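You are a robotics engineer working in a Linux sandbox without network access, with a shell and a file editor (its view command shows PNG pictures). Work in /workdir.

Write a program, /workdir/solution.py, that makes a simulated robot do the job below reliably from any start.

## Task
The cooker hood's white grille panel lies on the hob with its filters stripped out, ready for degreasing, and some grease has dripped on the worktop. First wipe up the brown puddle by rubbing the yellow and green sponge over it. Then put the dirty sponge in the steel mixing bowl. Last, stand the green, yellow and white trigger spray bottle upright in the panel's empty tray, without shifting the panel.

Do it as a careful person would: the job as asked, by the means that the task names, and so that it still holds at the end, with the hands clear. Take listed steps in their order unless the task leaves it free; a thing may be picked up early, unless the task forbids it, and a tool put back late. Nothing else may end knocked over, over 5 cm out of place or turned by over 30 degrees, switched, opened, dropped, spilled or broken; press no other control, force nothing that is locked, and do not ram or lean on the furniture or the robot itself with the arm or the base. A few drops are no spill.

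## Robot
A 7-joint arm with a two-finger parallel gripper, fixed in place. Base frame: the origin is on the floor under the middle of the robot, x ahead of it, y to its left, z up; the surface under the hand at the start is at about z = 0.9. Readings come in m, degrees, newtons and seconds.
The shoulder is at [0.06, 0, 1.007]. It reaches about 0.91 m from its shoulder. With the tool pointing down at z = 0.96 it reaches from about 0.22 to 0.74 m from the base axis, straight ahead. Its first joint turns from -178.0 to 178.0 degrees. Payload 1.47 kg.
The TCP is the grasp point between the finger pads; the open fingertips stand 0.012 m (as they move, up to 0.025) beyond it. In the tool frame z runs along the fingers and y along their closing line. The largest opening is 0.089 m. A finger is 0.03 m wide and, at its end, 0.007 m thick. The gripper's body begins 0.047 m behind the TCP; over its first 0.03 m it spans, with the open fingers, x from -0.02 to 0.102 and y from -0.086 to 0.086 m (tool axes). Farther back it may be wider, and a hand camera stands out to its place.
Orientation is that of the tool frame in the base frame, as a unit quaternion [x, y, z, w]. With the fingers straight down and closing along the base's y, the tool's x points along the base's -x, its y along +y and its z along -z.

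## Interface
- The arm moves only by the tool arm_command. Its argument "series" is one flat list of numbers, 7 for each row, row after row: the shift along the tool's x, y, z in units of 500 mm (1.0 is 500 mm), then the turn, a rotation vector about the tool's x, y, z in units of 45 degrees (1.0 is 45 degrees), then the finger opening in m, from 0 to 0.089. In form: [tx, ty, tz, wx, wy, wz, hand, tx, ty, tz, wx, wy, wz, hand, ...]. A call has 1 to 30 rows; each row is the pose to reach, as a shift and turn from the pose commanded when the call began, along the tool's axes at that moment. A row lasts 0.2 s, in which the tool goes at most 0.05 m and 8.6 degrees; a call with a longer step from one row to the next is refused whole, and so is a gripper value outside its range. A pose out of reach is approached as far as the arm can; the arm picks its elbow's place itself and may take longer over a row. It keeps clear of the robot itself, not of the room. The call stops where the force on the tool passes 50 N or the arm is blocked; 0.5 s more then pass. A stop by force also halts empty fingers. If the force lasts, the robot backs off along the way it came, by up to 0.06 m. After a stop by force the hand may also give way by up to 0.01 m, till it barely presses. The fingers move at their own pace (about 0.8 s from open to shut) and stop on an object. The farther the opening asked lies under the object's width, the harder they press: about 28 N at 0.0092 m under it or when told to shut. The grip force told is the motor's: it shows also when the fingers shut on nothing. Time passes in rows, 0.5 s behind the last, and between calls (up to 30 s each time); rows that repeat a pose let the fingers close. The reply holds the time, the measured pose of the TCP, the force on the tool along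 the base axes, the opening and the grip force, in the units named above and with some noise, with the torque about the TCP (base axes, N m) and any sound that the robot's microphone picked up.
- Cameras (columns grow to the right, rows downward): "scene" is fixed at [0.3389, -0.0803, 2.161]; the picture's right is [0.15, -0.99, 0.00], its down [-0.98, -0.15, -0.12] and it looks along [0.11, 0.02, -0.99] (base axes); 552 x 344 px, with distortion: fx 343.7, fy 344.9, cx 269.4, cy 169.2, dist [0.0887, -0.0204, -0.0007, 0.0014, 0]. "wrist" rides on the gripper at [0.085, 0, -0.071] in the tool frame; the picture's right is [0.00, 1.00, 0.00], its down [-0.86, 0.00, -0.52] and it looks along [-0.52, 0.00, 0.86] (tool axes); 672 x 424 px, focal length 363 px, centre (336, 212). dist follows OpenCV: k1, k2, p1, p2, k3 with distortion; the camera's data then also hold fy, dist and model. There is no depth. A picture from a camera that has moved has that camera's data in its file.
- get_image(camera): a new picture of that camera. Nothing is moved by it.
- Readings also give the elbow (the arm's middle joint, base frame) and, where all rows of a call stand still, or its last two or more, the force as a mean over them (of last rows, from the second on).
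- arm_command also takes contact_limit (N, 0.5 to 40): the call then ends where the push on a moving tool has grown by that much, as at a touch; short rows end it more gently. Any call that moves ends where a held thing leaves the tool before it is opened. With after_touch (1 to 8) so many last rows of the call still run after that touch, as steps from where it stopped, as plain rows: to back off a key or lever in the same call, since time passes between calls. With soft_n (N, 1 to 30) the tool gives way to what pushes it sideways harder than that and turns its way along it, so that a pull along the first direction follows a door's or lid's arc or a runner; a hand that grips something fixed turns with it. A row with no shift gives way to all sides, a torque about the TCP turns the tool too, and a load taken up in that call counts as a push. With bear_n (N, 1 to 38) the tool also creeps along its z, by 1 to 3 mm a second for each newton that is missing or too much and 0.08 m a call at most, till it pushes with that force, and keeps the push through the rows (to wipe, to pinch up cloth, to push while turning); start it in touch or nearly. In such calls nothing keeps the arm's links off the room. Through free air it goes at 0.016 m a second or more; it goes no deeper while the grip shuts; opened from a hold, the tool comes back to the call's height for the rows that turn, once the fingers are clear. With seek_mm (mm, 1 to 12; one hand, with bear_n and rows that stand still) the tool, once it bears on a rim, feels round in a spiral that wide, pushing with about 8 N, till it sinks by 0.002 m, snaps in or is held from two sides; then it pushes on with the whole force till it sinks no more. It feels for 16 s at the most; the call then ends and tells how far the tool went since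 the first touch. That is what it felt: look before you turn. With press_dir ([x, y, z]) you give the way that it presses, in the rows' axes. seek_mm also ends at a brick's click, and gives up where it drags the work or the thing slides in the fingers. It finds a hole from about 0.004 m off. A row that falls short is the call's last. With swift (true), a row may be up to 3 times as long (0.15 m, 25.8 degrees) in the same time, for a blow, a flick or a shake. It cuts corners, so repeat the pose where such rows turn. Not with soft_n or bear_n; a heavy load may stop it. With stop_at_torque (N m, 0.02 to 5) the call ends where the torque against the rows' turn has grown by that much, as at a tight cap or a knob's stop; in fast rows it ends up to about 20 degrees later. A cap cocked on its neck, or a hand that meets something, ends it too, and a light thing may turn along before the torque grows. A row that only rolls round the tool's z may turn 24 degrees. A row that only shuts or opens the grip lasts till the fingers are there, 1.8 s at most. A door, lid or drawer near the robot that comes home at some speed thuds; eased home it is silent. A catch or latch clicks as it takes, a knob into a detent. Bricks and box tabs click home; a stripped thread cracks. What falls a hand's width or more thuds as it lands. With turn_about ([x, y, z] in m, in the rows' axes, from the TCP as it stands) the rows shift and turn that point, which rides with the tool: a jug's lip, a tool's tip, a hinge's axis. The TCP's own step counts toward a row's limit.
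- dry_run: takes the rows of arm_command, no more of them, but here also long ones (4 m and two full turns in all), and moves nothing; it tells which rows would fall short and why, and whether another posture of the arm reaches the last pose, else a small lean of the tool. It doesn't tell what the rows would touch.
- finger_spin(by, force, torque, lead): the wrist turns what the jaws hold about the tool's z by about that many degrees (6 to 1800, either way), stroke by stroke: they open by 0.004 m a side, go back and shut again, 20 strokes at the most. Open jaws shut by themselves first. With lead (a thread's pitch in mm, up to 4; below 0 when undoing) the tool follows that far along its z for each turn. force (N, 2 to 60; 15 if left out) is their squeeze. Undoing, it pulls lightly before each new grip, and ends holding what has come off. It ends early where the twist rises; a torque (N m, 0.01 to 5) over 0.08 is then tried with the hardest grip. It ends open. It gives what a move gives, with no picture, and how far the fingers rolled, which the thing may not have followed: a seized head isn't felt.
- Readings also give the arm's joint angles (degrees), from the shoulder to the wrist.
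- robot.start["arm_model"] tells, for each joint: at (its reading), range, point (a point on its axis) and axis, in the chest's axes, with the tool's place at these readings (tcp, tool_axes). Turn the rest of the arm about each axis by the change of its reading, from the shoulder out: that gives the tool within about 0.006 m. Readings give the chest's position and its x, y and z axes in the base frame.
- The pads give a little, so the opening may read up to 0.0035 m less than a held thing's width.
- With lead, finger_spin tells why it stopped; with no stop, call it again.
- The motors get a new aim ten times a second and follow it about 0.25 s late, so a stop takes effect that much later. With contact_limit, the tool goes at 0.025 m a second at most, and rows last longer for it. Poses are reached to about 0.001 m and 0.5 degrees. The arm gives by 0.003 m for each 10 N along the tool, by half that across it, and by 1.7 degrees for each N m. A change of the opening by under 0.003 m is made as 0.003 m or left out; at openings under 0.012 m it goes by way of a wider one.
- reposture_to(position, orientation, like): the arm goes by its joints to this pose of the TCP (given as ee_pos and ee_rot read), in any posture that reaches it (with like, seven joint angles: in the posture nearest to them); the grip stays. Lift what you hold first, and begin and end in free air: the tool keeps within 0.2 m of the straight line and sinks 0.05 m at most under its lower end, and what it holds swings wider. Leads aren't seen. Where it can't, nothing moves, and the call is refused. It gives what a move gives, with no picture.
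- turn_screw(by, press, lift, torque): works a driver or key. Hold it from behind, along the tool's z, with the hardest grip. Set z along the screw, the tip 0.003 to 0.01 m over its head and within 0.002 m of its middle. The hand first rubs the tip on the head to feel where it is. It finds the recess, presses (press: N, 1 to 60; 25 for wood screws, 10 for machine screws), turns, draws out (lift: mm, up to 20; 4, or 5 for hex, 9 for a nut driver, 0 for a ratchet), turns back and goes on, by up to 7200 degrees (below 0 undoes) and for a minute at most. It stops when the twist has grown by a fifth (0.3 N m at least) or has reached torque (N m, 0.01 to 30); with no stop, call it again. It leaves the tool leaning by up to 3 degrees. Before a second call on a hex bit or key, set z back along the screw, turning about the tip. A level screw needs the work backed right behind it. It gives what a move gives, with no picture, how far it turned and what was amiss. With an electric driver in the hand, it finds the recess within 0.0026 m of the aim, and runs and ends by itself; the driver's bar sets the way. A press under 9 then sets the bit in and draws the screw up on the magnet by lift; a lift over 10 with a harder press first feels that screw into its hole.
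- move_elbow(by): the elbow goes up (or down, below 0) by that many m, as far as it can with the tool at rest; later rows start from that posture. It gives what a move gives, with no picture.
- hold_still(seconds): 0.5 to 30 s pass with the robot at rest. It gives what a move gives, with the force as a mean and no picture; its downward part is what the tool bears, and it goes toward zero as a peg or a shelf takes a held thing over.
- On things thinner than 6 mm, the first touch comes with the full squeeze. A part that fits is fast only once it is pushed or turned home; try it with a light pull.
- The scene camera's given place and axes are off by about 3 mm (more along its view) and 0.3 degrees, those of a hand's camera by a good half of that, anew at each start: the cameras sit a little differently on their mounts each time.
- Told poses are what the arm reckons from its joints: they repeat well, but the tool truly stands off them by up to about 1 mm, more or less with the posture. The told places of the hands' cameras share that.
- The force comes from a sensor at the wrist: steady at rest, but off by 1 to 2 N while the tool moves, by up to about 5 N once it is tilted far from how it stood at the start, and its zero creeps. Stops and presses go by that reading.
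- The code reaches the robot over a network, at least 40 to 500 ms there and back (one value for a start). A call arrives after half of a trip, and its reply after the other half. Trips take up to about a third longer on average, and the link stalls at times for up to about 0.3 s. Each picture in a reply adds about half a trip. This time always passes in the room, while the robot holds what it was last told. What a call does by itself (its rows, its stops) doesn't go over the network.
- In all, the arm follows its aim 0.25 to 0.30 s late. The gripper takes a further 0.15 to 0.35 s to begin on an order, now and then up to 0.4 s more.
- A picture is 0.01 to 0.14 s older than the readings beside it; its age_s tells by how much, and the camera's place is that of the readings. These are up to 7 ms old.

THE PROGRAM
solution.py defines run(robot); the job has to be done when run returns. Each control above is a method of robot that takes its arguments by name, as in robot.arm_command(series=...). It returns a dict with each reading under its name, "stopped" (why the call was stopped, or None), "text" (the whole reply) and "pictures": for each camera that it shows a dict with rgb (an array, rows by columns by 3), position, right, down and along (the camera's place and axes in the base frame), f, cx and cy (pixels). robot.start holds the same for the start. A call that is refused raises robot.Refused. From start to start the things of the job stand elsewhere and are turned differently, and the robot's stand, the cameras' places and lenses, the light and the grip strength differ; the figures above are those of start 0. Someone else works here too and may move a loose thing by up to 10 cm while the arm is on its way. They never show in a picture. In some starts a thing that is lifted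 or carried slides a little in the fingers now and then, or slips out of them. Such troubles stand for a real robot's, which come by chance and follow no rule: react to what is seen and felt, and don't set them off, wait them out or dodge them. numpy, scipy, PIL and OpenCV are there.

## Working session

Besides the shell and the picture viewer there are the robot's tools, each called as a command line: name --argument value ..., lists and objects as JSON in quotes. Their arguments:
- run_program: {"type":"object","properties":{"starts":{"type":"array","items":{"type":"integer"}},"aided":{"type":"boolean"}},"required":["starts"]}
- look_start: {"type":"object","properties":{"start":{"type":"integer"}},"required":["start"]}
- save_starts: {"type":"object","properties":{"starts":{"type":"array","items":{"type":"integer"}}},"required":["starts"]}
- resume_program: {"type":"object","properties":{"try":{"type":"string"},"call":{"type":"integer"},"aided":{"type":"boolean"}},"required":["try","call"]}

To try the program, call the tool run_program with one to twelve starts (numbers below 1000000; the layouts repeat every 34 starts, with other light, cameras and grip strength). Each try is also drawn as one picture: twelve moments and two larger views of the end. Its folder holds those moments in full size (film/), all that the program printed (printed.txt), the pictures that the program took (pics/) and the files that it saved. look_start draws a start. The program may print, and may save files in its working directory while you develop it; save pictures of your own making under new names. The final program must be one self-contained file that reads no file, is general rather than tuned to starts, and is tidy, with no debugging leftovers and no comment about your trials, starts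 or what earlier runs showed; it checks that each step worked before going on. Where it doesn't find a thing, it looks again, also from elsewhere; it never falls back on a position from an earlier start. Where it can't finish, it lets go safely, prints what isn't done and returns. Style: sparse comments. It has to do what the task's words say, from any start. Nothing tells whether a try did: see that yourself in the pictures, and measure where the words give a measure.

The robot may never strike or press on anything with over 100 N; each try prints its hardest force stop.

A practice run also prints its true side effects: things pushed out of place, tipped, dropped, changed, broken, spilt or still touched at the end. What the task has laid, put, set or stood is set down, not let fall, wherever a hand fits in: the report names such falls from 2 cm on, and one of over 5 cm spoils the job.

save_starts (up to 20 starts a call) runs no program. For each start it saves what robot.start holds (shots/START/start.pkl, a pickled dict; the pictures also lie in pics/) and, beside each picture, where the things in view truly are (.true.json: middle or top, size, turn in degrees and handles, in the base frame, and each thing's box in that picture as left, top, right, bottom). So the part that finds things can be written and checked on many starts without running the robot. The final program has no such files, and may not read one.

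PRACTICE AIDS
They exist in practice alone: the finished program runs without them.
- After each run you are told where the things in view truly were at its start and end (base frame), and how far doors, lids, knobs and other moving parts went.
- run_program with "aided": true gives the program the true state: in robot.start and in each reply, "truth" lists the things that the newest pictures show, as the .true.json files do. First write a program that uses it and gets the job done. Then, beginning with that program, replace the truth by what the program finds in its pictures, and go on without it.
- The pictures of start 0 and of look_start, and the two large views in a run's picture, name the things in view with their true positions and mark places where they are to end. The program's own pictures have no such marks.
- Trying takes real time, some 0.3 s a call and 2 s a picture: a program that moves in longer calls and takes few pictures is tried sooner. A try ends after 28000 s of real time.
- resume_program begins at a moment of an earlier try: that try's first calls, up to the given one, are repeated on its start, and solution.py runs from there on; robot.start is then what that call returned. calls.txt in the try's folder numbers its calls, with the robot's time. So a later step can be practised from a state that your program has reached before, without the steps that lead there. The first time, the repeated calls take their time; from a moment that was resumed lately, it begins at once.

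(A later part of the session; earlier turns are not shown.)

```bash
cd /workdir && cat build.sh && cat src/a_head.py src/b_see.py
```

```text
#!/bin/bash
cd /workdir; cat src/a_head.py src/b_see.py src/c_model.py src/d_move.py src/e_job.py > core.py
cp core.py solution.py; if [ "$1" != final ]; then cat src/z_debug.py >> solution.py; fi
if [ -n "$2" ]; then cat $2 >> solution.py; fi
python3 -c "import solution"
"""Wipe up the puddle, put the sponge in the bowl, stand the spray bottle in the tray."""
from contextlib import suppress
from dataclasses import dataclass, replace
from itertools import islice, product

import cv2
import numpy as np
from scipy.optimize import minimize
from scipy.spatial.transform import Rotation

UP = np.array([0.0, 0.0, 1.0])
TOP = 0.9                                   # height of the worktop
TRAY = TOP + 0.047                          # height of the tray's floor
TRAY_RIM = TOP + 0.058
GRILLE, ROW_PITCH = (0.16, 0.246), 0.041    # half depth and half width of the slotted area
SPONGE = np.array([0.09, 0.06, 0.031])
BOWL_R, BOWL_RIM, BOWL_FLOOR = 0.13, TOP + 0.125, TOP + 0.007
OPEN = 0.089
CAMERA = np.array([0.085, 0, -0.071])       # in the tool frame
BOTTLE_R = 0.0287
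STAND_OFF = 0.011                           # from the TCP to the axis of the held bottle
GREEN_BAND, YELLOW_BAND = (0.007, 0.109), (0.109, 0.153)    # above the bottle's foot


class Trouble(Exception):
    """A step cannot be carried out."""


def unit(v):
    return np.asarray(v, float) / np.linalg.norm(v)


def heading(angle):
    return np.array([np.cos(angle), np.sin(angle), 0.0])


def at_height(p, z):
    return np.array([p[0], p[1], z])


def flat_distance(a, b):
    return float(np.hypot(a[0] - b[0], a[1] - b[1]))


def turn(axis, angle):
    return Rotation.from_rotvec(np.asarray(axis) * angle).as_matrix()


def angle_between(a, b):
    return float(Rotation.from_matrix(a.T @ b).magnitude())


# ---------------------------------------------------------------- seeing

def blur(image, sigma):
    return cv2.GaussianBlur(np.asarray(image, np.float32), (0, 0), sigma)


def disc(radius):
    return cv2.getStructuringElement(cv2.MORPH_ELLIPSE, (2 * radius + 1, 2 * radius + 1))


def morph(mask, operation, radius):
    return cv2.morphologyEx(mask.astype(np.uint8), operation, disc(radius)) > 0


def blobs(mask, least):
    """The connected parts of a mask, largest first."""
    count, labels, stats, _ = cv2.connectedComponentsWithStats(mask.astype(np.uint8))
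    order = sorted(range(1, count), key=lambda k: -stats[k, cv2.CC_STAT_AREA])
    return [labels == k for k in order if stats[k, cv2.CC_STAT_AREA] >= least]


def filled(mask):
    outlines, _ = cv2.findContours(mask.astype(np.uint8), cv2.RETR_EXTERNAL, cv2.CHAIN_APPROX_SIMPLE)
    return cv2.fillPoly(np.zeros(mask.shape, np.uint8), outlines, 1) > 0


def plane(centre, z, half, step):
    """A square grid of points on a level plane; rows run along x, columns along y."""
    ticks = np.arange(-half, half + step / 2, step)
    x, y = np.meshgrid(centre[0] + ticks, centre[1] + ticks, indexing="ij")
    return np.dstack([x, y, np.full_like(x, z)])


class View:
    """A picture with its camera and its colour classes."""

    def __init__(self, picture, cast=(0, 0, 0)):
        self.eye = np.array(picture["position"], float)
        self.axes = np.array([picture[k] for k in ("right", "down", "along")], float)
        fy = picture.get("fy") or picture["f"]
        self.matrix = np.array([[picture["f"], 0, picture["cx"] - 0.5],
                                [0, fy, picture["cy"] - 0.5], [0, 0, 1]])
        dist = picture.get("dist")
        self.dist = np.zeros(5) if dist is None else np.array(dist, float)
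        rgb = np.asarray(picture["rgb"], np.float32)[..., :3]
        self.light = np.log(rgb.mean(2) + 8)
        self.soft = soft = np.log(blur(rgb, 0.7) + 4) - np.asarray(cast, np.float32)
        red, blue = soft[..., 0] - soft[..., 1], soft[..., 2] - soft[..., 1]
        self.warm, self.lilac = red - blue, red + blue
        lit = soft[..., 1] > np.log(38)
        self.greenish = (red < -np.maximum(0.2, 7 / np.exp(soft[..., 1]))) & (blue > 0.38 * red - 0.12) & (blue < 0.12)
        self.teal = self.greenish & (soft[..., 1] > np.log(30)) & (red < -0.3) & (blue > 0.38 * red)
        self.scourer = (soft[..., 1] > np.log(19)) & (red < -0.22) & (blue <= 0.38 * red) & (blue > 2.1 * red)
        pale = np.interp(rgb[..., 1], (30, 45, 90, 130, 235, 253), (-9, -0.45, -0.38, -0.2, -0.2, -0.09))
        self.yellow = (red > -0.2) & (red < np.clip(-0.36 * blue, 0.1, 0.22)) & (blue < pale)
        self.foam = lit & (red > -0.2) & (blue < -0.5) & (red < -0.36 * blue)

    def project(self, points):
        local = (np.asarray(points, float) - self.eye) @ self.axes.T
        depth = np.maximum(local[..., 2], 1e-3)
        x, y = local[..., 0] / depth, local[..., 1] / depth
        k1, k2, p1, p2, k3 = self.dist
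        r = np.minimum(x * x + y * y, 2.5)
        gain = 1 + r * (k1 + r * (k2 + r * k3))
        u = x * gain + 2 * p1 * x * y + p2 * (r + 2 * x * x)
        v = y * gain + 2 * p2 * x * y + p1 * (r + 2 * y * y)
        pixels = np.stack([u, v], -1) * np.diag(self.matrix)[:2] + self.matrix[:2, 2]
        return np.where(local[..., 2:] > 1e-3, np.clip(pixels, -5e3, 5e3), -5e3)

    def rays(self, pixels):
        flat = cv2.undistortPoints(np.asarray(pixels, float).reshape(-1, 1, 2), self.matrix, self.dist)[:, 0]
        return np.column_stack([flat, np.ones(len(flat))]) @ self.axes

    def on_plane(self, pixels, z):
        rays = self.rays(pixels)
        return self.eye + rays * ((z - self.eye[2]) / np.minimum(rays[:, 2:], -1e-3))

    def sample(self, image, points):
        """The values of an image at a two-dimensional array of points in the room."""
        pixels = self.project(points).astype(np.float32)
        return cv2.remap(np.asarray(image, np.float32), pixels, None, cv2.INTER_LINEAR)

    def shows(self, points):
        pixels = self.project(points)
        return ((pixels > 1) & (pixels < np.array(self.light.shape[::-1]) - 2)).all(-1)


def colour_cast(picture, panel=None):
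    """The camera's tint, judged by the grey worktop in front of the hob."""
    view = View(picture)
    grid = plane(panel.world([-0.35, 0.1, 0]), TOP, 0.12, 0.003) if panel else plane((0.5, 0), TOP, 0.3, 0.004)
    colours = view.sample(view.soft, grid)[view.shows(grid)]
    if len(colours) < 1000:
        colours = view.soft.reshape(-1, 3)
    tints = (colours - colours[:, 1:2])[colours[:, 1] > np.log(90)]
    cast = np.zeros(3)
    for reach in (0.25, 0.12, 0.08):
        near = np.linalg.norm(tints - cast, axis=1) < reach
        if near.sum() > 100:
            cast = np.median(tints[near], 0)
    return cast - (0.01, 0, 0.01)


@dataclass
class Panel:
    centre: np.ndarray
    yaw: float              # of the direction from its front to its back

    @property
    def axes(self):
        return turn(UP, self.yaw)

    def local(self, points):
        return (np.asarray(points) - at_height(self.centre, 0)) @ self.axes

    def world(self, points):
        return np.asarray(points) @ self.axes.T + at_height(self.centre, 0)


def match_grille(view, guess):
    """Slides the pattern of the front rows of slots over the picture."""
    step = 0.002
    along, across = np.meshgrid(np.arange(-0.178, 0.005, step), np.arange(-0.264, 0.265, step),
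                                indexing="ij")
    slots = ((along > -GRILLE[0]) & ((along + GRILLE[0]) % ROW_PITCH < 0.8 * ROW_PITCH)
             & (np.abs(across) < GRILLE[1]))
    along, across = np.meshgrid(np.arange(-0.32, 0.12, step), np.arange(-0.4, 0.4, step), indexing="ij")
    grid = guess.world(np.dstack([along, across, np.full_like(along, TRAY)]))
    dark = view.sample(view.warm - view.light, grid)
    dark = cv2.GaussianBlur(dark, (0, 0), sigmaX=3, sigmaY=0.8)
    dark = np.clip(dark - blur(dark, 15), -0.25, 0.25) * view.shows(grid)
    pattern = blur(slots, 1)
    score = cv2.matchTemplate(dark.astype(np.float32), pattern - blur(pattern, 15), cv2.TM_CCOEFF_NORMED)
    peak = np.unravel_index(score.argmax(), score.shape)
    return score[peak], Panel(grid[peak] + guess.axes @ (0.178, 0.264, 0), guess.yaw)


def slots_ahead(view, panel):
    """Whether the strip before the supposed front row is as warm and dark as a row, not white rim."""
    row = np.array([[(x - GRILLE[0], y, TRAY) for y in np.linspace(-0.24, 0.24, 97)]
                    for x in (0.011, 0.016, 0.021, 0.026)])
    strips = panel.world(row - (ROW_PITCH, 0, 0)), panel.world(row)
    warm, light = ([blur(view.sample(image, strip), 2).mean(0) for strip in strips]
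                   for image in (view.warm, view.light))
    seen = view.shows(strips).all((0, 1)) & (warm[1] > 0.2)
    return seen.sum() > 15 and (np.percentile(warm[0][seen] / warm[1][seen], 75)
                                - np.median((light[0] - light[1])[seen]) > 0.41)


def find_panel(view):
    """The grille is a warm-coloured area with rows of slots."""
    step = 0.004
    grid = plane((0.7, 0), TRAY, 0.9, step)
    seen = morph(view.shows(grid), cv2.MORPH_ERODE, 2)
    light = view.sample(view.light, grid)
    warm = blur(view.sample(view.warm, grid), 2)
    stripes = blur(np.abs(light - blur(light, 2.5)), 2.5)
    for least in (0.24, 0.14, 0.34):
        mask = morph(seen & (warm > least) & (stripes > 0.04), cv2.MORPH_CLOSE, 2)
        for blob in blobs(morph(mask, cv2.MORPH_OPEN, 8), 0.025 / step ** 2)[:2]:
            inner = morph(blob, cv2.MORPH_ERODE, 4)
            points, values = grid[inner], (light - blur(light, 6))[inner]
            middle = points.mean(0)

            def row_contrast(yaw):
                bins = ((points - middle) @ heading(yaw) / step + 400).astype(int)
                return (np.bincount(bins, values) ** 2).sum()

            outward = np.arctan2(middle[1], middle[0])
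            yaw = max(outward + np.radians(np.arange(-45, 45, 0.25)), key=row_contrast)
            score, panel = match_grille(view, Panel(middle, yaw))
            if score < 0.66:
                continue
            while slots_ahead(view, panel):
                panel.centre = panel.centre - ROW_PITCH * heading(yaw)
            if view.shows(panel.world([(-0.1, -0.27, TRAY), (-0.1, 0.27, TRAY), (-0.2, 0, TRAY)])).all():
                return panel
    return None


def find_wall(view, panel):
    """How far to the panel's side the worktop ends at the greenish door."""
    side = np.arange(-0.4, -0.9, -0.002)
    along, across = np.meshgrid(np.arange(-0.4, 0.26, 0.004), side, indexing="ij")
    grid = panel.world(np.dstack([along, across, np.full_like(along, TOP)]))
    lilac, light = view.sample(view.lilac, grid), view.sample(view.light, grid)
    seen = view.shows(grid)
    best, wall = 0.06, None
    for k in range(20, len(side) - 20):
        rows = seen[:, k - 20] & seen[:, k + 19]
        if rows.sum() < 30:
            continue
        change = np.median(lilac[rows, k - 20:k].mean(1) - lilac[rows, k:k + 20].mean(1))
        if change > best:
            gap = np.median(light[rows, k - 8:k + 9], 0).argmin() + k - 8
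            best, wall = change, side[gap]
    return wall


def find_bowl(view, panel):
    """The rim is a circle of known size round a dark inside."""
    step = 0.004
    grid = plane((0.5, 0), BOWL_RIM - 0.002, 0.8, step)
    seen = morph(view.shows(grid), cv2.MORPH_ERODE, 2)
    light = blur(view.sample(view.light, grid), 0.7)
    slope = cv2.Sobel(light, -1, 0, 1) + 1j * cv2.Sobel(light, -1, 1, 0)
    edge = seen * slope ** 2 / (np.abs(slope) ** 2 + 0.3)
    ticks = np.arange(-36, 37) * step
    offset = ticks[:, None] + 1j * ticks[None, :] + 1e-9
    ring = np.exp(-0.5 * ((np.abs(offset) - BOWL_R + 0.006) / 0.004) ** 2)
    kernel = ring / ring.sum() * (offset / np.abs(offset)) ** 2
    score = sum(cv2.filter2D(part(edge), -1, part(kernel), borderType=cv2.BORDER_CONSTANT)
                for part in (np.real, np.imag))
    local = panel.local(grid)
    score[(local[..., 0] > -0.25) & (np.abs(local[..., 1]) < 0.3) | (local[..., 0] < -0.5)] = 0
    peak = np.unravel_index(score.argmax(), score.shape)
    if score[peak] < 0.3:
        return None
    near = np.linalg.norm(grid - grid[peak], axis=2) < 0.01
    centre = np.average(grid[near], 0, np.maximum(score[near] - 0.8 * score[peak], 0))
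    return at_height(centre, TOP)


def find_puddle(view, panel, bowl, least=4e-4):
    """Points of the largest brown patch that lies on the bare worktop."""
    step = 0.003
    grid = plane(panel.world([-0.3, 0, 0]), TOP, 0.6, step)
    warm = blur(view.sample(view.warm, grid), 1)
    brown = (warm > 0.3) & (view.sample(view.lilac, grid) > -0.3) & view.shows(grid)
    for blob in blobs(morph(brown, cv2.MORPH_OPEN, 1), least / step ** 2):
        points = grid[blob]
        middle = points.mean(0)
        x, y, _ = panel.local(middle)
        in_bowl = bowl is not None and flat_distance(
            view.on_plane(view.project(middle), BOWL_RIM)[0], bowl) < BOWL_R
        if blob.sum() * step ** 2 > 0.03 or in_bowl or (x > -0.21 and abs(y) < 0.32) or not -0.48 < x < 0.1:
            continue
        rim = morph(blob, cv2.MORPH_DILATE, 7) & ~morph(blob, cv2.MORPH_DILATE, 3)
        if np.median(warm[blob]) - np.median(warm[rim]) > 0.3 and np.median(warm[rim]) < 0.18:
            return points
    return None


def find_grease(view, puddle, room):
    """The brown points at and round the puddle's place, or None where too little of it shows."""
    step = 0.002
    grid = plane(puddle.mean(0), TOP, 0.12, step)
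    place = np.zeros(grid.shape[:2], bool)
    place[tuple(np.clip(np.round((puddle - grid[0, 0])[:, :2] / step), 0, len(grid) - 1).astype(int).T)] = True
    place = morph(place, cv2.MORPH_CLOSE, 3)
    sponge = morph(morph(view.scourer | view.foam, cv2.MORPH_OPEN, 3), cv2.MORPH_DILATE, 8)
    at_rim = view.on_plane(view.project(grid), BOWL_RIM).reshape(grid.shape)
    seen = (morph(view.shows(grid), cv2.MORPH_ERODE, 2) & (view.sample(sponge, grid) == 0)
            & (np.linalg.norm(at_rim[..., :2] - room.bowl[:2], axis=2) > BOWL_R + 0.005)
            & (room.panel.local(grid)[..., 0] < -0.22))
    if seen[place].mean() < 0.8:
        return None
    warm = blur(view.sample(view.warm, grid), 1)
    near = morph(place, cv2.MORPH_DILATE, 20) & seen
    brown = near & (warm > np.median(warm[near & ~place]) + 0.14)
    return grid[np.any(blobs(brown, 6) + [np.zeros_like(brown)], 0)]


class Silhouettes:
    """Compares the outlines of convex bodies with colour masks in a window of a view."""

    def __init__(self, view, masks, blob, margin):
        rows, cols = np.nonzero(blob)
        size = max(np.ptp(rows), np.ptp(cols)) + 1
        self.corner = np.maximum(np.array([cols.min(), rows.min()]) - int(margin * size), 0)
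        window = np.s_[self.corner[1]:rows.max() + int(margin * size) + 1,
                       self.corner[0]:cols.max() + int(margin * size) + 1]
        self.view, self.scale = view, float(np.clip(round(120 / size), 1, 4))
        self.masks = [cv2.resize(m[window].astype(np.float32), None, fx=self.scale, fy=self.scale)
                      for m in masks]

    def draw(self, *bodies):
        """Paints the bodies in their order, each with its number."""
        canvas = np.zeros(self.masks[0].shape, np.uint8)
        for number, points in bodies:
            pixels = (self.view.project(points) - self.corner + 0.5) * self.scale - 0.5
            hull = cv2.convexHull(np.round(pixels * 8).astype(np.int32))
            cv2.fillConvexPoly(canvas, hull, number, shift=3)
        return canvas

    def overlap(self, canvas, number):
        mask, drawn = self.masks[number - 1], canvas == number
        both = mask[drawn].sum()
        return both / (mask.sum() + drawn.sum() - both + 1e-6)


def best_fit(score, start, steps):
    start, steps = np.asarray(start, float), np.asarray(steps, float)
    simplex = np.vstack([np.zeros(len(start)), np.eye(len(start))])
    found = minimize(lambda x: -score(start + x * steps), simplex[0], method="Nelder-Mead",
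                     options=dict(initial_simplex=simplex, xatol=0.03, fatol=1e-3, maxfev=150))
    return start + found.x * steps, -found.fun


def pixel_of(blob):
    return np.mean(np.nonzero(blob), 1)[::-1]


@dataclass
class Sponge:
    centre: np.ndarray
    yaw: float              # of its longer level side
    size: np.ndarray        # length, width and height as it lies
    fit: float


CORNERS = np.array([[x, y, z] for x in (-0.5, 0.5) for y in (-0.5, 0.5) for z in (-0.5, 0.5)])


def find_sponge(view, floor_at):
    """Fits a box, on any of its faces, to the green and yellow patches."""
    def floor_under(blob):
        return floor_at(view.on_plane(pixel_of(blob), TOP + 0.02)[0])

    whole, green = (blobs(morph(mask, cv2.MORPH_CLOSE, 2), 40) for mask in (view.scourer | view.foam, view.scourer))
    # In the bowl the steel mirrors the yellow, so the green is also tried alone.
    best = None
    for blob in whole[:8] + [blob for blob in green[:2] if TOP < floor_under(blob) < TRAY]:
        floor = floor_under(blob)
        middle = view.on_plane(pixel_of(blob), floor + 0.02)[0]
        spread = view.on_plane(np.argwhere(blob)[:, ::-1], floor + 0.02)[:, :2]
        _, sides, angle = cv2.minAreaRect(spread.astype(np.float32))
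        if np.linalg.norm(middle[:2]) > 1.0 or not 0.045 < max(sides) < 0.16:
            continue
        shapes, faces = Silhouettes(view, [blob], blob, 0.5), (((0, 1, 2), 0), ((0, 2, 1), 0.06), ((1, 2, 0), 0.08))
        if (view.scourer & blob).sum() < 0.03 * blob.sum():
            faces = (((0, 1, 2), 0.14),)
        for order, handicap in faces:
            size = SPONGE[list(order)]

            def overlap(x):
                box = (CORNERS * size * 0.97) @ turn(UP, x[2]).T + [x[0], x[1], floor + size[2] / 2]
                return shapes.overlap(shapes.draw((1, box)), 1)

            starts = [(*middle[:2], np.radians(angle + k)) for k in range(0, 180, 30)]
            x, fit = best_fit(overlap, max(starts, key=overlap), (0.005, 0.005, 0.15))
            if fit - handicap > (best.fit if best else 0.6):
                best = Sponge(np.array([x[0], x[1], floor + size[2] / 2]), x[2], size, fit - handicap)
    return best


@dataclass
class Bottle:
    foot: np.ndarray
    axis: np.ndarray
    fit: float = 1.0

    @property
    def upright(self):
        return self.axis[2] > 0.95

    @property
    def middle(self):
        return self.foot + 0.1 * self.axis

    @property
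    def axes(self):
        """Its z runs from foot to head; where it lies, its x points down."""
        if self.upright:
            return np.eye(3)
        across = unit(np.cross(UP, self.axis))
        return np.column_stack([np.cross(across, self.axis), across, self.axis])


RING = np.array([heading(a) for a in np.linspace(0, 2 * np.pi, 20, endpoint=False)])


def band_overlap(shapes, foot, axis):
    """How well a bottle with this foot and axis explains the green and yellow masks."""
    across = unit(np.cross(axis, (1, 0, 0) if abs(axis[2]) > 0.9 else UP))
    ring = BOTTLE_R * RING[:, :2] @ [across, np.cross(axis, across)]
    bands = [(number, np.vstack([foot + ring + axis * h for h in heights]))
             for number, heights in ((1, GREEN_BAND), (2, YELLOW_BAND), (3, (YELLOW_BAND[1], 0.16)))]
    eye_height = (shapes.view.eye - foot) @ axis
    bands.sort(key=lambda band: -abs((band[1].mean(0) - foot) @ axis - eye_height))
    canvas = shapes.draw(*bands)
    return (shapes.overlap(canvas, 1) + shapes.overlap(canvas, 2)) / 2


def fit_lying_bottle(shapes, green, yellow, floor):
    """Fits a bottle that lies flat; from near by, also one that is propped up on something."""
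    def bottle(x, y, yaw, lift=0.0, slope=0.0):
        axis = heading(yaw) * np.cos(slope) + UP * np.sin(slope)
        return Bottle(np.array([x, y, floor + BOTTLE_R + lift]) - 0.07 * axis, axis)

    def overlap(x):
        tried = bottle(*x)
        sunk = max(0, TOP + BOTTLE_R - min(tried.foot[2], tried.middle[2]))
        return band_overlap(shapes, tried.foot, tried.axis) - 10 * sunk

    green, yellow = shapes.view.on_plane([green, yellow], floor + BOTTLE_R)
    way = yellow - green
    x, fit = best_fit(overlap, [*(green + 0.25 * way)[:2], np.arctan2(way[1], way[0])], (0.006, 0.006, 0.08))
    if np.linalg.norm(green - shapes.view.eye) < 0.6:
        free = [*x, 0, 0]
        for _ in range(3):
            free, better = best_fit(overlap, free, (0.006, 0.006, 0.05, 0.015, 0.15))
        if better > fit + 0.025:
            x, fit = free, better - 0.025
    return replace(bottle(*x), fit=fit - 0.05)


def find_bottle(view, floor_at):
    """Fits the label's green and yellow bands, standing and lying."""
    found = []
    for blob in blobs(morph(view.teal, cv2.MORPH_CLOSE, 2), 25)[:3]:
        reach = max(3, int(0.15 * np.sqrt(blob.sum())))
        blob = morph(view.greenish & morph(blob, cv2.MORPH_DILATE, 2 * reach), cv2.MORPH_CLOSE, reach)
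        beside = morph(blob, cv2.MORPH_DILATE, reach)
        yellows = [y for y in blobs(morph(view.yellow, cv2.MORPH_OPEN, 1), 8) if (y & beside).any()]
        if not yellows:
            continue
        yellow = max(yellows, key=lambda y: (y & beside).sum())
        yellow = filled(yellow)
        shapes = Silhouettes(view, [filled(blob), yellow], blob | yellow, 0.4)
        for z in (TOP, TRAY):
            def overlap(x):
                return band_overlap(shapes, at_height(x, z), UP)

            starts = [view.on_plane(pixel_of(blob), z + 0.045)[0]]
            starts += [view.eye + distance * view.rays(pixel_of(blob))[0] for distance in np.geomspace(0.1, 0.5, 12)]
            x, fit = best_fit(overlap, max(starts, key=overlap)[:2], (0.01, 0.01))
            if abs(floor_at(at_height(x, z)) - z) < 0.02:
                found.append(Bottle(at_height(x, z), UP, fit))
        if not any(bottle.fit > 0.75 for bottle in found):
            floor = floor_at(view.on_plane(pixel_of(blob), TOP + 0.05)[0])
            lying = fit_lying_bottle(shapes, pixel_of(blob), pixel_of(yellow), floor)
            found += [lying] if abs(lying.axis[2]) < 0.7 else []
    return max((bottle for bottle in found if bottle.fit > 0.45), key=lambda bottle: bottle.fit, default=None)
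```

```bash
cd /workdir && cat src/c_model.py src/d_move.py
```

```text
# ---------------------------------------------------------------- models of the room and the arm

def box_distance(points, low, high):
    outside = np.maximum(np.asarray(low) - points, points - np.asarray(high))
    return np.linalg.norm(np.maximum(outside, 0), axis=-1) + np.minimum(outside.max(-1), 0)


def post_distance(points, centre, radius, low, high):
    radial = np.linalg.norm(points[..., :2] - centre[:2], axis=-1)
    return box_distance(np.stack([radial, points[..., 2]], -1), (-1, low), (radius, high))


@dataclass
class Room:
    """What the arm has to keep clear of. The fittings are given in the frame of the panel as first seen."""
    panel: Panel
    tray: Panel             # the panel as last seen
    wall: float = None
    bowl: np.ndarray = None
    bottle: Bottle = None

    FITTINGS = (((-0.212, -0.317, 0), (0.3, 0.262, TOP + 0.011)),        # hob
                ((-0.175, -0.285, 0), (0.3, 0.25, TRAY - 0.005)),        # knobs and pan supports
                ((0.187, -0.28, 0), (0.4, 0.28, TOP + 0.16)),            # the panel's flap
                ((0.2, -2, 0), (2, 2, 3)),                               # back wall with its racks
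                ((-0.15, -0.32, 1.58), (1, 0.32, 3)),                    # hood
                ((-0.05, -2, 1.42), (1, -0.3, 3)),                       # wall cupboards
                ((-0.05, 0.3, 1.42), (1, 2, 3)))

    def in_bowl(self, point):
        return self.bowl is not None and flat_distance(point, self.bowl) < BOWL_R - 0.04

    def floor_at(self, point):
        x, y, _ = self.tray.local(point)
        if abs(x) < 0.188 and abs(y) < 0.27:
            return TRAY
        return BOWL_FLOOR + 0.003 if self.in_bowl(point) else TOP

    def distances(self, points):
        local = self.panel.local(points)
        inset = box_distance(self.tray.local(points)[..., :2], (-0.188, -0.27), (0.188, 0.27))
        section = np.stack([inset, local[..., 2]], -1)
        found = {"floor": np.minimum(box_distance(local, (-0.52, -2, 0), (2, 2, TOP)),
                                     box_distance(section, (-1, TRAY - 0.008), (0, TRAY))),
                 "rim": box_distance(section, (-0.004, TRAY - 0.008), (0.002, TRAY_RIM)),
                 "fittings": np.min([box_distance(local, *box) for box in self.FITTINGS], 0)}
        if self.wall is not None:
            door = box_distance(local, (-0.45, -2, 0), (2, self.wall, 3))
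            handle = box_distance(local, (-0.43, -2, 1.05), (-0.29, self.wall + 0.052, 1.1))
            found["door"] = np.minimum(door, handle)
        if self.bowl is not None:
            offset = points - at_height(self.bowl, BOWL_RIM)
            radial = np.hypot(np.linalg.norm(offset[..., :2], axis=-1), np.minimum(offset[..., 2], 0))
            section = np.stack([radial, np.maximum(offset[..., 2], 0)], -1)
            found["bowl"] = box_distance(section, (BOWL_R - 0.006, -1), (BOWL_R + 0.003, 0))
            found["inside"] = box_distance(section, (-1, -1), (BOWL_R, 0))
        if self.bottle is not None:
            offset = points - self.bottle.foot
            along = offset @ self.bottle.axis
            radial = np.linalg.norm(offset - along[..., None] * self.bottle.axis, axis=-1)
            flat = np.stack([radial, along], -1)
            found["bottle"] = box_distance(flat, (-1, 0), (BOTTLE_R, 0.168))
            found["head"] = np.minimum(box_distance(flat, (-1, 0.188), (0.036, 0.239)),
                                       box_distance(flat, (-1, 0.22), (0.047, 0.239)))
        return found

    def gap(self, balls, ignore=()):
        """The least distance of each set of balls (x, y, z, radius) from the things in the room."""
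        found = self.distances(balls[..., :3])
        return np.min([d - balls[..., 3] for name, d in found.items() if name not in ignore], (0, -1))


def finger_tip(opening):
    """How far the fingertips stand beyond the TCP."""
    return np.sqrt(0.055 ** 2 - (opening / 2 - 0.009) ** 2) - 0.03


def hand_balls(opening):
    """Fingers, linkage, body and camera as balls in the tool frame."""
    tip = finger_tip(opening)
    finger = [(0.011, 0.004, 0.004, 0.004), (0.011, 0.004, 0.018, 0.004), (0.009, 0.006, 0.034, 0.006),
              (0.007, 0.011, 0.046, 0.008), (0.005, 0.026, 0.061, 0.009), (0.004, 0.029, 0.078, 0.011)]
    balls = [(a * x, b * (opening / 2 + y), tip - back, r)
             for x, y, back, r in finger for a in (-1, 1) for b in (-1, 1)]
    balls += [(x, y, -0.054, 0.007) for x in (-0.013, 0.013) for y in (-0.04, -0.02, 0, 0.02, 0.04)]
    balls += [(0, y, -0.075, 0.027) for y in (-0.024, 0, 0.024)]
    balls += [(0, y, -0.1, 0.033) for y in (-0.018, 0, 0.018)]
    balls += [(0, -0.012, -0.13, 0.037), (0, 0.012, -0.13, 0.037), (0, 0, -0.165, 0.04), (0, 0, -0.2, 0.043)]
    balls += [(0.091, y, -0.081, 0.014) for y in (-0.004, 0.004)]
    balls += [(0.07, 0, -0.097, 0.009), (0.05, 0, -0.11, 0.009)]
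    return np.array(balls)


def box_balls(size, radius=0.008):
    ticks = [np.linspace(radius - s / 2, s / 2 - radius, n) for s, n in zip(size, (4, 3, 2))]
    return np.array([(*point, radius) for point in product(*ticks)])


def placed(balls, poses):
    """Balls of the tool frame in the base frame, one set for each pose."""
    return np.array([np.column_stack([balls[:, :3] @ rotation.T + position, balls[:, 3]])
                     for position, rotation in poses])


def between(start, end, step=0.03, angle=0.2):
    """Poses along a straight move, without its start."""
    spin = Rotation.from_matrix(end[1] @ start[1].T).as_rotvec()
    count = int(np.ceil(max(np.linalg.norm(end[0] - start[0]) / step, np.linalg.norm(spin) / angle) - 1e-6))
    return [(start[0] + (end[0] - start[0]) * k, turn(spin, k) @ start[1])
            for k in np.linspace(0, 1, count + 1)[1:]]


def along(route, step=0.03, angle=0.2):
    return [route[0]] + [pose for a, b in zip(route, route[1:]) for pose in between(a, b, step, angle)]


def tool_axes(azimuth, dip):
    """The fingers point along the azimuth and dip below level, with the camera on top."""
    return turn(UP, azimuth) @ turn((0, 1, 0), dip) @ [[0.0, 0, 1], [0, -1, 0], [1, 0, 0]]


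def pointing_down(azimuth):
    """The fingers point down and the camera stands out toward the azimuth."""
    return tool_axes(azimuth, np.pi / 2)


class Kinematics:
    """The arm's geometry, worked for many postures at once. Angles are in radians."""

    def __init__(self, start):
        model = start["arm_model"]
        chest, origin = np.array(start["chest axes"]), np.array(start["chest position"])
        self.at, self.limits = np.radians(model["at"]), np.radians(model["range"]).T
        self.points = np.array(model["point"]) @ chest + origin
        self.axes = np.array([unit(a) for a in model["axis"]]) @ chest
        self.tcp = np.array(start["ee_pos"])
        self.tool = Rotation.from_quat(start["ee_rot"]).as_matrix()
        self.cross = np.cross(np.eye(3), self.axes[:, None])
        self.shoulder = self.points[1]

    def forward(self, q):
        """Points and axes of the joints, and position and rotation of the tool."""
        rotation, shift = np.tile(np.eye(3), (len(q), 1, 1)), np.zeros((len(q), 3))
        points, axes = [], []
        for k, angle in enumerate((q - self.at).T[:, :, None, None]):
            points.append(rotation @ self.points[k] + shift)
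            axes.append(rotation @ self.axes[k])
            cross = self.cross[k]
            rotation = rotation @ (np.eye(3) + np.sin(angle) * cross + (1 - np.cos(angle)) * (cross @ cross))
            shift = points[k] - rotation @ self.points[k]
        return np.stack(points, 1), np.stack(axes, 1), rotation @ self.tcp + shift, rotation @ self.tool

    def solve(self, pose, q, rounds):
        """Moves each posture as little as it can to the pose; also tells which ones get there."""
        for _ in range(rounds + 1):
            points, axes, position, rotation = self.forward(q)
            spin = Rotation.from_matrix(pose[1] @ rotation.transpose(0, 2, 1)).as_rotvec()
            error = np.hstack([pose[0] - position, 0.3 * spin])
            reached = np.linalg.norm(error, axis=1) < 5e-4
            if reached.all():
                break
            slopes = np.concatenate([np.cross(axes, position[:, None] - points), 0.3 * axes], 2)
            normal = slopes.transpose(0, 2, 1) @ slopes + 1e-4 * np.eye(6)
            change = (slopes @ np.linalg.solve(normal, error[..., None]))[..., 0]
            change /= np.maximum(1, np.abs(change).max(1, keepdims=True) / 0.4)
            q = np.clip(q + change, *self.limits)
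        return q, reached

    def postures(self, pose, current):
        """A spread of postures that reach the pose."""
        bearing = np.arctan2(pose[0][1], pose[0][0] - self.shoulder[0])
        seeds = [current] + [(bearing - swing, 0.0, swing, 1.8, twist, bend, roll)
                             for swing in (-0.6, 0.6) for twist in (-2.2, -1.1, 0, 1.1, 2.2)
                             for bend in (0.3, 1.2) for roll in (-2, 0, 2)]
        q, reached = self.solve(pose, np.array(seeds), 25)
        return q[reached]

    def link_balls(self, q):
        points, axes, position, rotation = self.forward(q)
        elbow, wrist, back = points[:, 3], points[:, 5], -rotation[:, :, 2]
        balls = [(position + 0.24 * back, 0.047), (position + 0.285 * back, 0.047), (wrist, 0.052),
                 (wrist + 0.05 * axes[:, 5], 0.05), (wrist - 0.055 * axes[:, 5], 0.05), (elbow, 0.09)]
        balls += [(wrist - back * axes[:, 4] - aside * axes[:, 5], r) for back, aside, r in
                  ((0.06, 0.07, 0.042), (0.12, 0.05, 0.042), (0.17, 0.01, 0.055), (0.23, 0, 0.058), (0.29, 0, 0.06))]
        return np.stack([np.column_stack([centre, np.full(len(q), r)]) for centre, r in balls], 1)

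    def ease(self, q):
        """From 0 to 1: how far a posture is from joint limits, an awkward elbow or a flipped wrist."""
        margin = np.minimum(q - self.limits[0], self.limits[1] - q).min(1)
        rise = self.forward(q)[0][:, 3, 2] - self.shoulder[2]
        return np.clip(np.min([margin / 0.45, (q[:, 3] - 0.35) / 0.5, (2.85 - q[:, 3]) / 0.3, (q[:, 5] + 0.9) / 0.35,
                               (rise - 0.03) / 0.15, (2.2 - np.abs(q[:, 0])) / 0.6], 0), 0, 1)


# ---------------------------------------------------------------- moving

def shifted(pose, shift):
    return pose[0] + shift, pose[1]


def raised(pose, z):
    return at_height(pose[0], z), pose[1]


def backed(pose, distance):
    return shifted(pose, -distance * pose[1][:, 2])


def straight_ways(here, goal):
    """Routes from one pose to another: direct or over a height, bowed or not, rolling either way round."""
    top = max(here[0][2], goal[0][2])
    legs = [(here, goal)] + [(raised(here, top + lift), raised(goal, top + lift)) for lift in (0, 0.05, 0.1, 0.16)]
    spin = Rotation.from_matrix(goal[1] @ here[1].T).as_rotvec()
    rolls, bows = (0, np.pi) if np.linalg.norm(spin) > 1.5 else (0,), (0,)
    if flat_distance(here[0], goal[0]) > 0.2:
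        legs.insert(0, [raised(pose, max(pose[0][2], BOWL_RIM + 0.06)) for pose in (here, goal)])
        bows = (0, 0.1, -0.08)
    for bow, (a, b), roll in product(bows, legs, rolls):
        middle = (a[0] + b[0]) / 2
        middle = middle + bow * unit(at_height(middle, 0)), turn(spin, 0.5) @ here[1] @ turn(UP, roll)
        yield [here, a, middle, b, goal] if bow or roll else [here, a, b, goal]


class Arm:
    def __init__(self, robot):
        self.robot, self.state = robot, robot.start
        self.kinematics = Kinematics(robot.start)
        self.opening = OPEN
        self.load = np.zeros((0, 4))        # the held thing, as balls in the tool frame

    @property
    def pose(self):
        return np.array(self.state["ee_pos"]), Rotation.from_quat(self.state["ee_rot"]).as_matrix()

    @property
    def joints(self):
        return np.radians(self.state["joint angles"])

    def follow(self, *route, step=0.04, **options):
        """Moves along straight legs; tells whether the tool got through them unstopped."""
        poses = along([self.pose, *route], step, min(0.14, step * 4))[1:]
        for first in range(0, len(poses), 29):
            position, rotation = self.pose
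            rows = [[*(rotation.T @ (p - position) / 0.5),
                     *(Rotation.from_matrix(rotation.T @ r).as_rotvec() / (np.pi / 4)), self.opening]
                    for p, r in poses[first:first + 29]]
            if first + 29 >= len(poses) and not options:
                rows.append(rows[-1])
            self.state = self.robot.arm_command(series=[float(v) for row in rows for v in row], **options)
            if self.state["stopped"]:
                return False
        return flat_distance(self.pose[0], route[-1][0]) < 0.015

    def reposture(self, pose, like):
        self.state = self.robot.reposture_to(
            position=pose[0].tolist(), orientation=Rotation.from_matrix(pose[1]).as_quat().tolist(),
            like=np.degrees(like).tolist())
        return not self.state["stopped"]

    def grip(self, opening):
        self.opening = opening
        self.state = self.robot.arm_command(series=[0.0] * 6 + [float(opening)])

    def hand_gap(self, route, room, opening=None, ignore=()):
        balls = np.vstack([hand_balls(self.opening if opening is None else opening), self.load])
        return room.gap(placed(balls, along(route)), ignore)

    def trace(self, route, q, room):
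        """Follows a route from each posture. Gives the end postures and a merit, 0 where it fails."""
        merit = np.ones(len(q))
        for pose in along(route, 0.05, 0.25):
            if not merit.any():
                break
            q, reached = self.kinematics.solve(pose, q, 6)
            space = (room.gap(self.kinematics.link_balls(q)) - 0.005) / 0.035
            merit = np.maximum(np.min([merit, space, self.kinematics.ease(q), reached], 0), 0)
        return q, merit

    def merit(self, route, room):
        """How well the best posture follows the route."""
        q = self.kinematics.postures(route[0], self.joints)
        return self.trace(route, q, room)[1].max(initial=0)

    def sweep_is_clear(self, start, end, room, margin):
        count = int(np.abs(end - start).max() / 0.08) + 2
        q = start + (end - start) * np.linspace(0, 1, count)[:, None]
        _, _, position, rotation = self.kinematics.forward(q)
        hand = placed(np.vstack([hand_balls(self.opening), self.load]), zip(position, rotation))
        gaps = np.minimum(room.gap(hand), room.gap(self.kinematics.link_balls(q)))
        return gaps.min() >= min(margin, gaps[0], gaps[-1]) - 0.002

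    def swings(self, route, room, wanted):
        """Free ways by the joints to the route's start: the poses to swing between, and the posture."""
        here, joints, goal = self.pose, self.joints, route[0]
        least = min(0.01, *self.hand_gap([here], room), *self.hand_gap([goal], room)) - 0.002
        inward = at_height(self.kinematics.shoulder - here[0], 0)
        backs = [np.zeros(3), -0.09 * here[1][:, 2]]
        backs += [back * unit(inward) for back in (0.1, 0.2) if np.linalg.norm(inward) - back > 0.35]
        for back, (lift, drop) in product(backs, sorted(product((0, 0.06, 0.14, 0.22), (0, 0.08, 0.16)), key=sum)):
            start, end = shifted(here, back + lift * UP), shifted(goal, drop * UP)
            first, passable = self.trace([here, start], joints[None], room)
            blocked = any(self.hand_gap(leg, room).min() < least for leg in ([here, start], [end, goal]))
            if blocked or (passable[0] <= 0 and (lift or back.any())):
                continue
            q = self.kinematics.postures(end, first[0])
            merit, elbow = self.trace([end] + route, q, room)[1], self.kinematics.forward(q)[0][:, 3, 2]
            tried = []
            for k in np.argsort(0.1 * np.abs(q - first).max(1) - merit - elbow):
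                if merit[k] >= wanted and all(np.abs(q[k] - other).max() > 0.4 for other in tried):
                    tried.append(q[k])
                    if self.sweep_is_clear(first[0], q[k], room, 0.05):
                        yield start, end, q[k]

    def straight_way(self, route, room, wanted):
        """A free way to the route's start that leaves the arm with more than the wanted merit."""
        here, goal = self.pose, route[0]
        least = min(0.025, *self.hand_gap([here], room), *self.hand_gap([goal], room)) - 0.002
        for way in straight_ways(here, goal):
            if self.hand_gap(way, room).min() >= least:
                q, passable = self.trace(way, self.joints[None], room)
                if passable[0] > 0 and self.trace(route, q, room)[1][0] > wanted:
                    return way[1:]
        return None

    def go_home(self, room):
        """Raises the hand over the worktop's front, from where there is room to swing."""
        way = unit(at_height(room.panel.centre - self.kinematics.shoulder, 0))
        pose = at_height(self.kinematics.shoulder + 0.38 * way, 1.2), pointing_down(np.arctan2(way[1], way[0]))
        return self.go_to([pose], room, detour=False)

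    def go_to(self, route, room, detour=True):
        """Brings the tool to the start of a route, in a posture that can follow the rest of it."""
        best = self.merit(route, room)
        if best <= 0:
            raise Trouble("a pose is out of reach")
        way = self.straight_way(route, room, 0.6 * best)
        if not way:
            for start, end, posture in islice(self.swings(route, room, 0.5 * best), 8):
                if np.linalg.norm(self.pose[0] - start[0]) > 0.01 and not self.follow(start):
                    return False
                with suppress(self.robot.Refused):
                    return self.reposture(end, posture) and (end[0][2] == route[0][0][2] or self.follow(route[0]))
            way = self.straight_way(route, room, 0.25 * best)
        if way:
            return self.follow(*way)
        if not detour:
            raise Trouble("there is no free way to a pose")
        return self.go_home(room) and self.go_to(route, room, detour=False)
```

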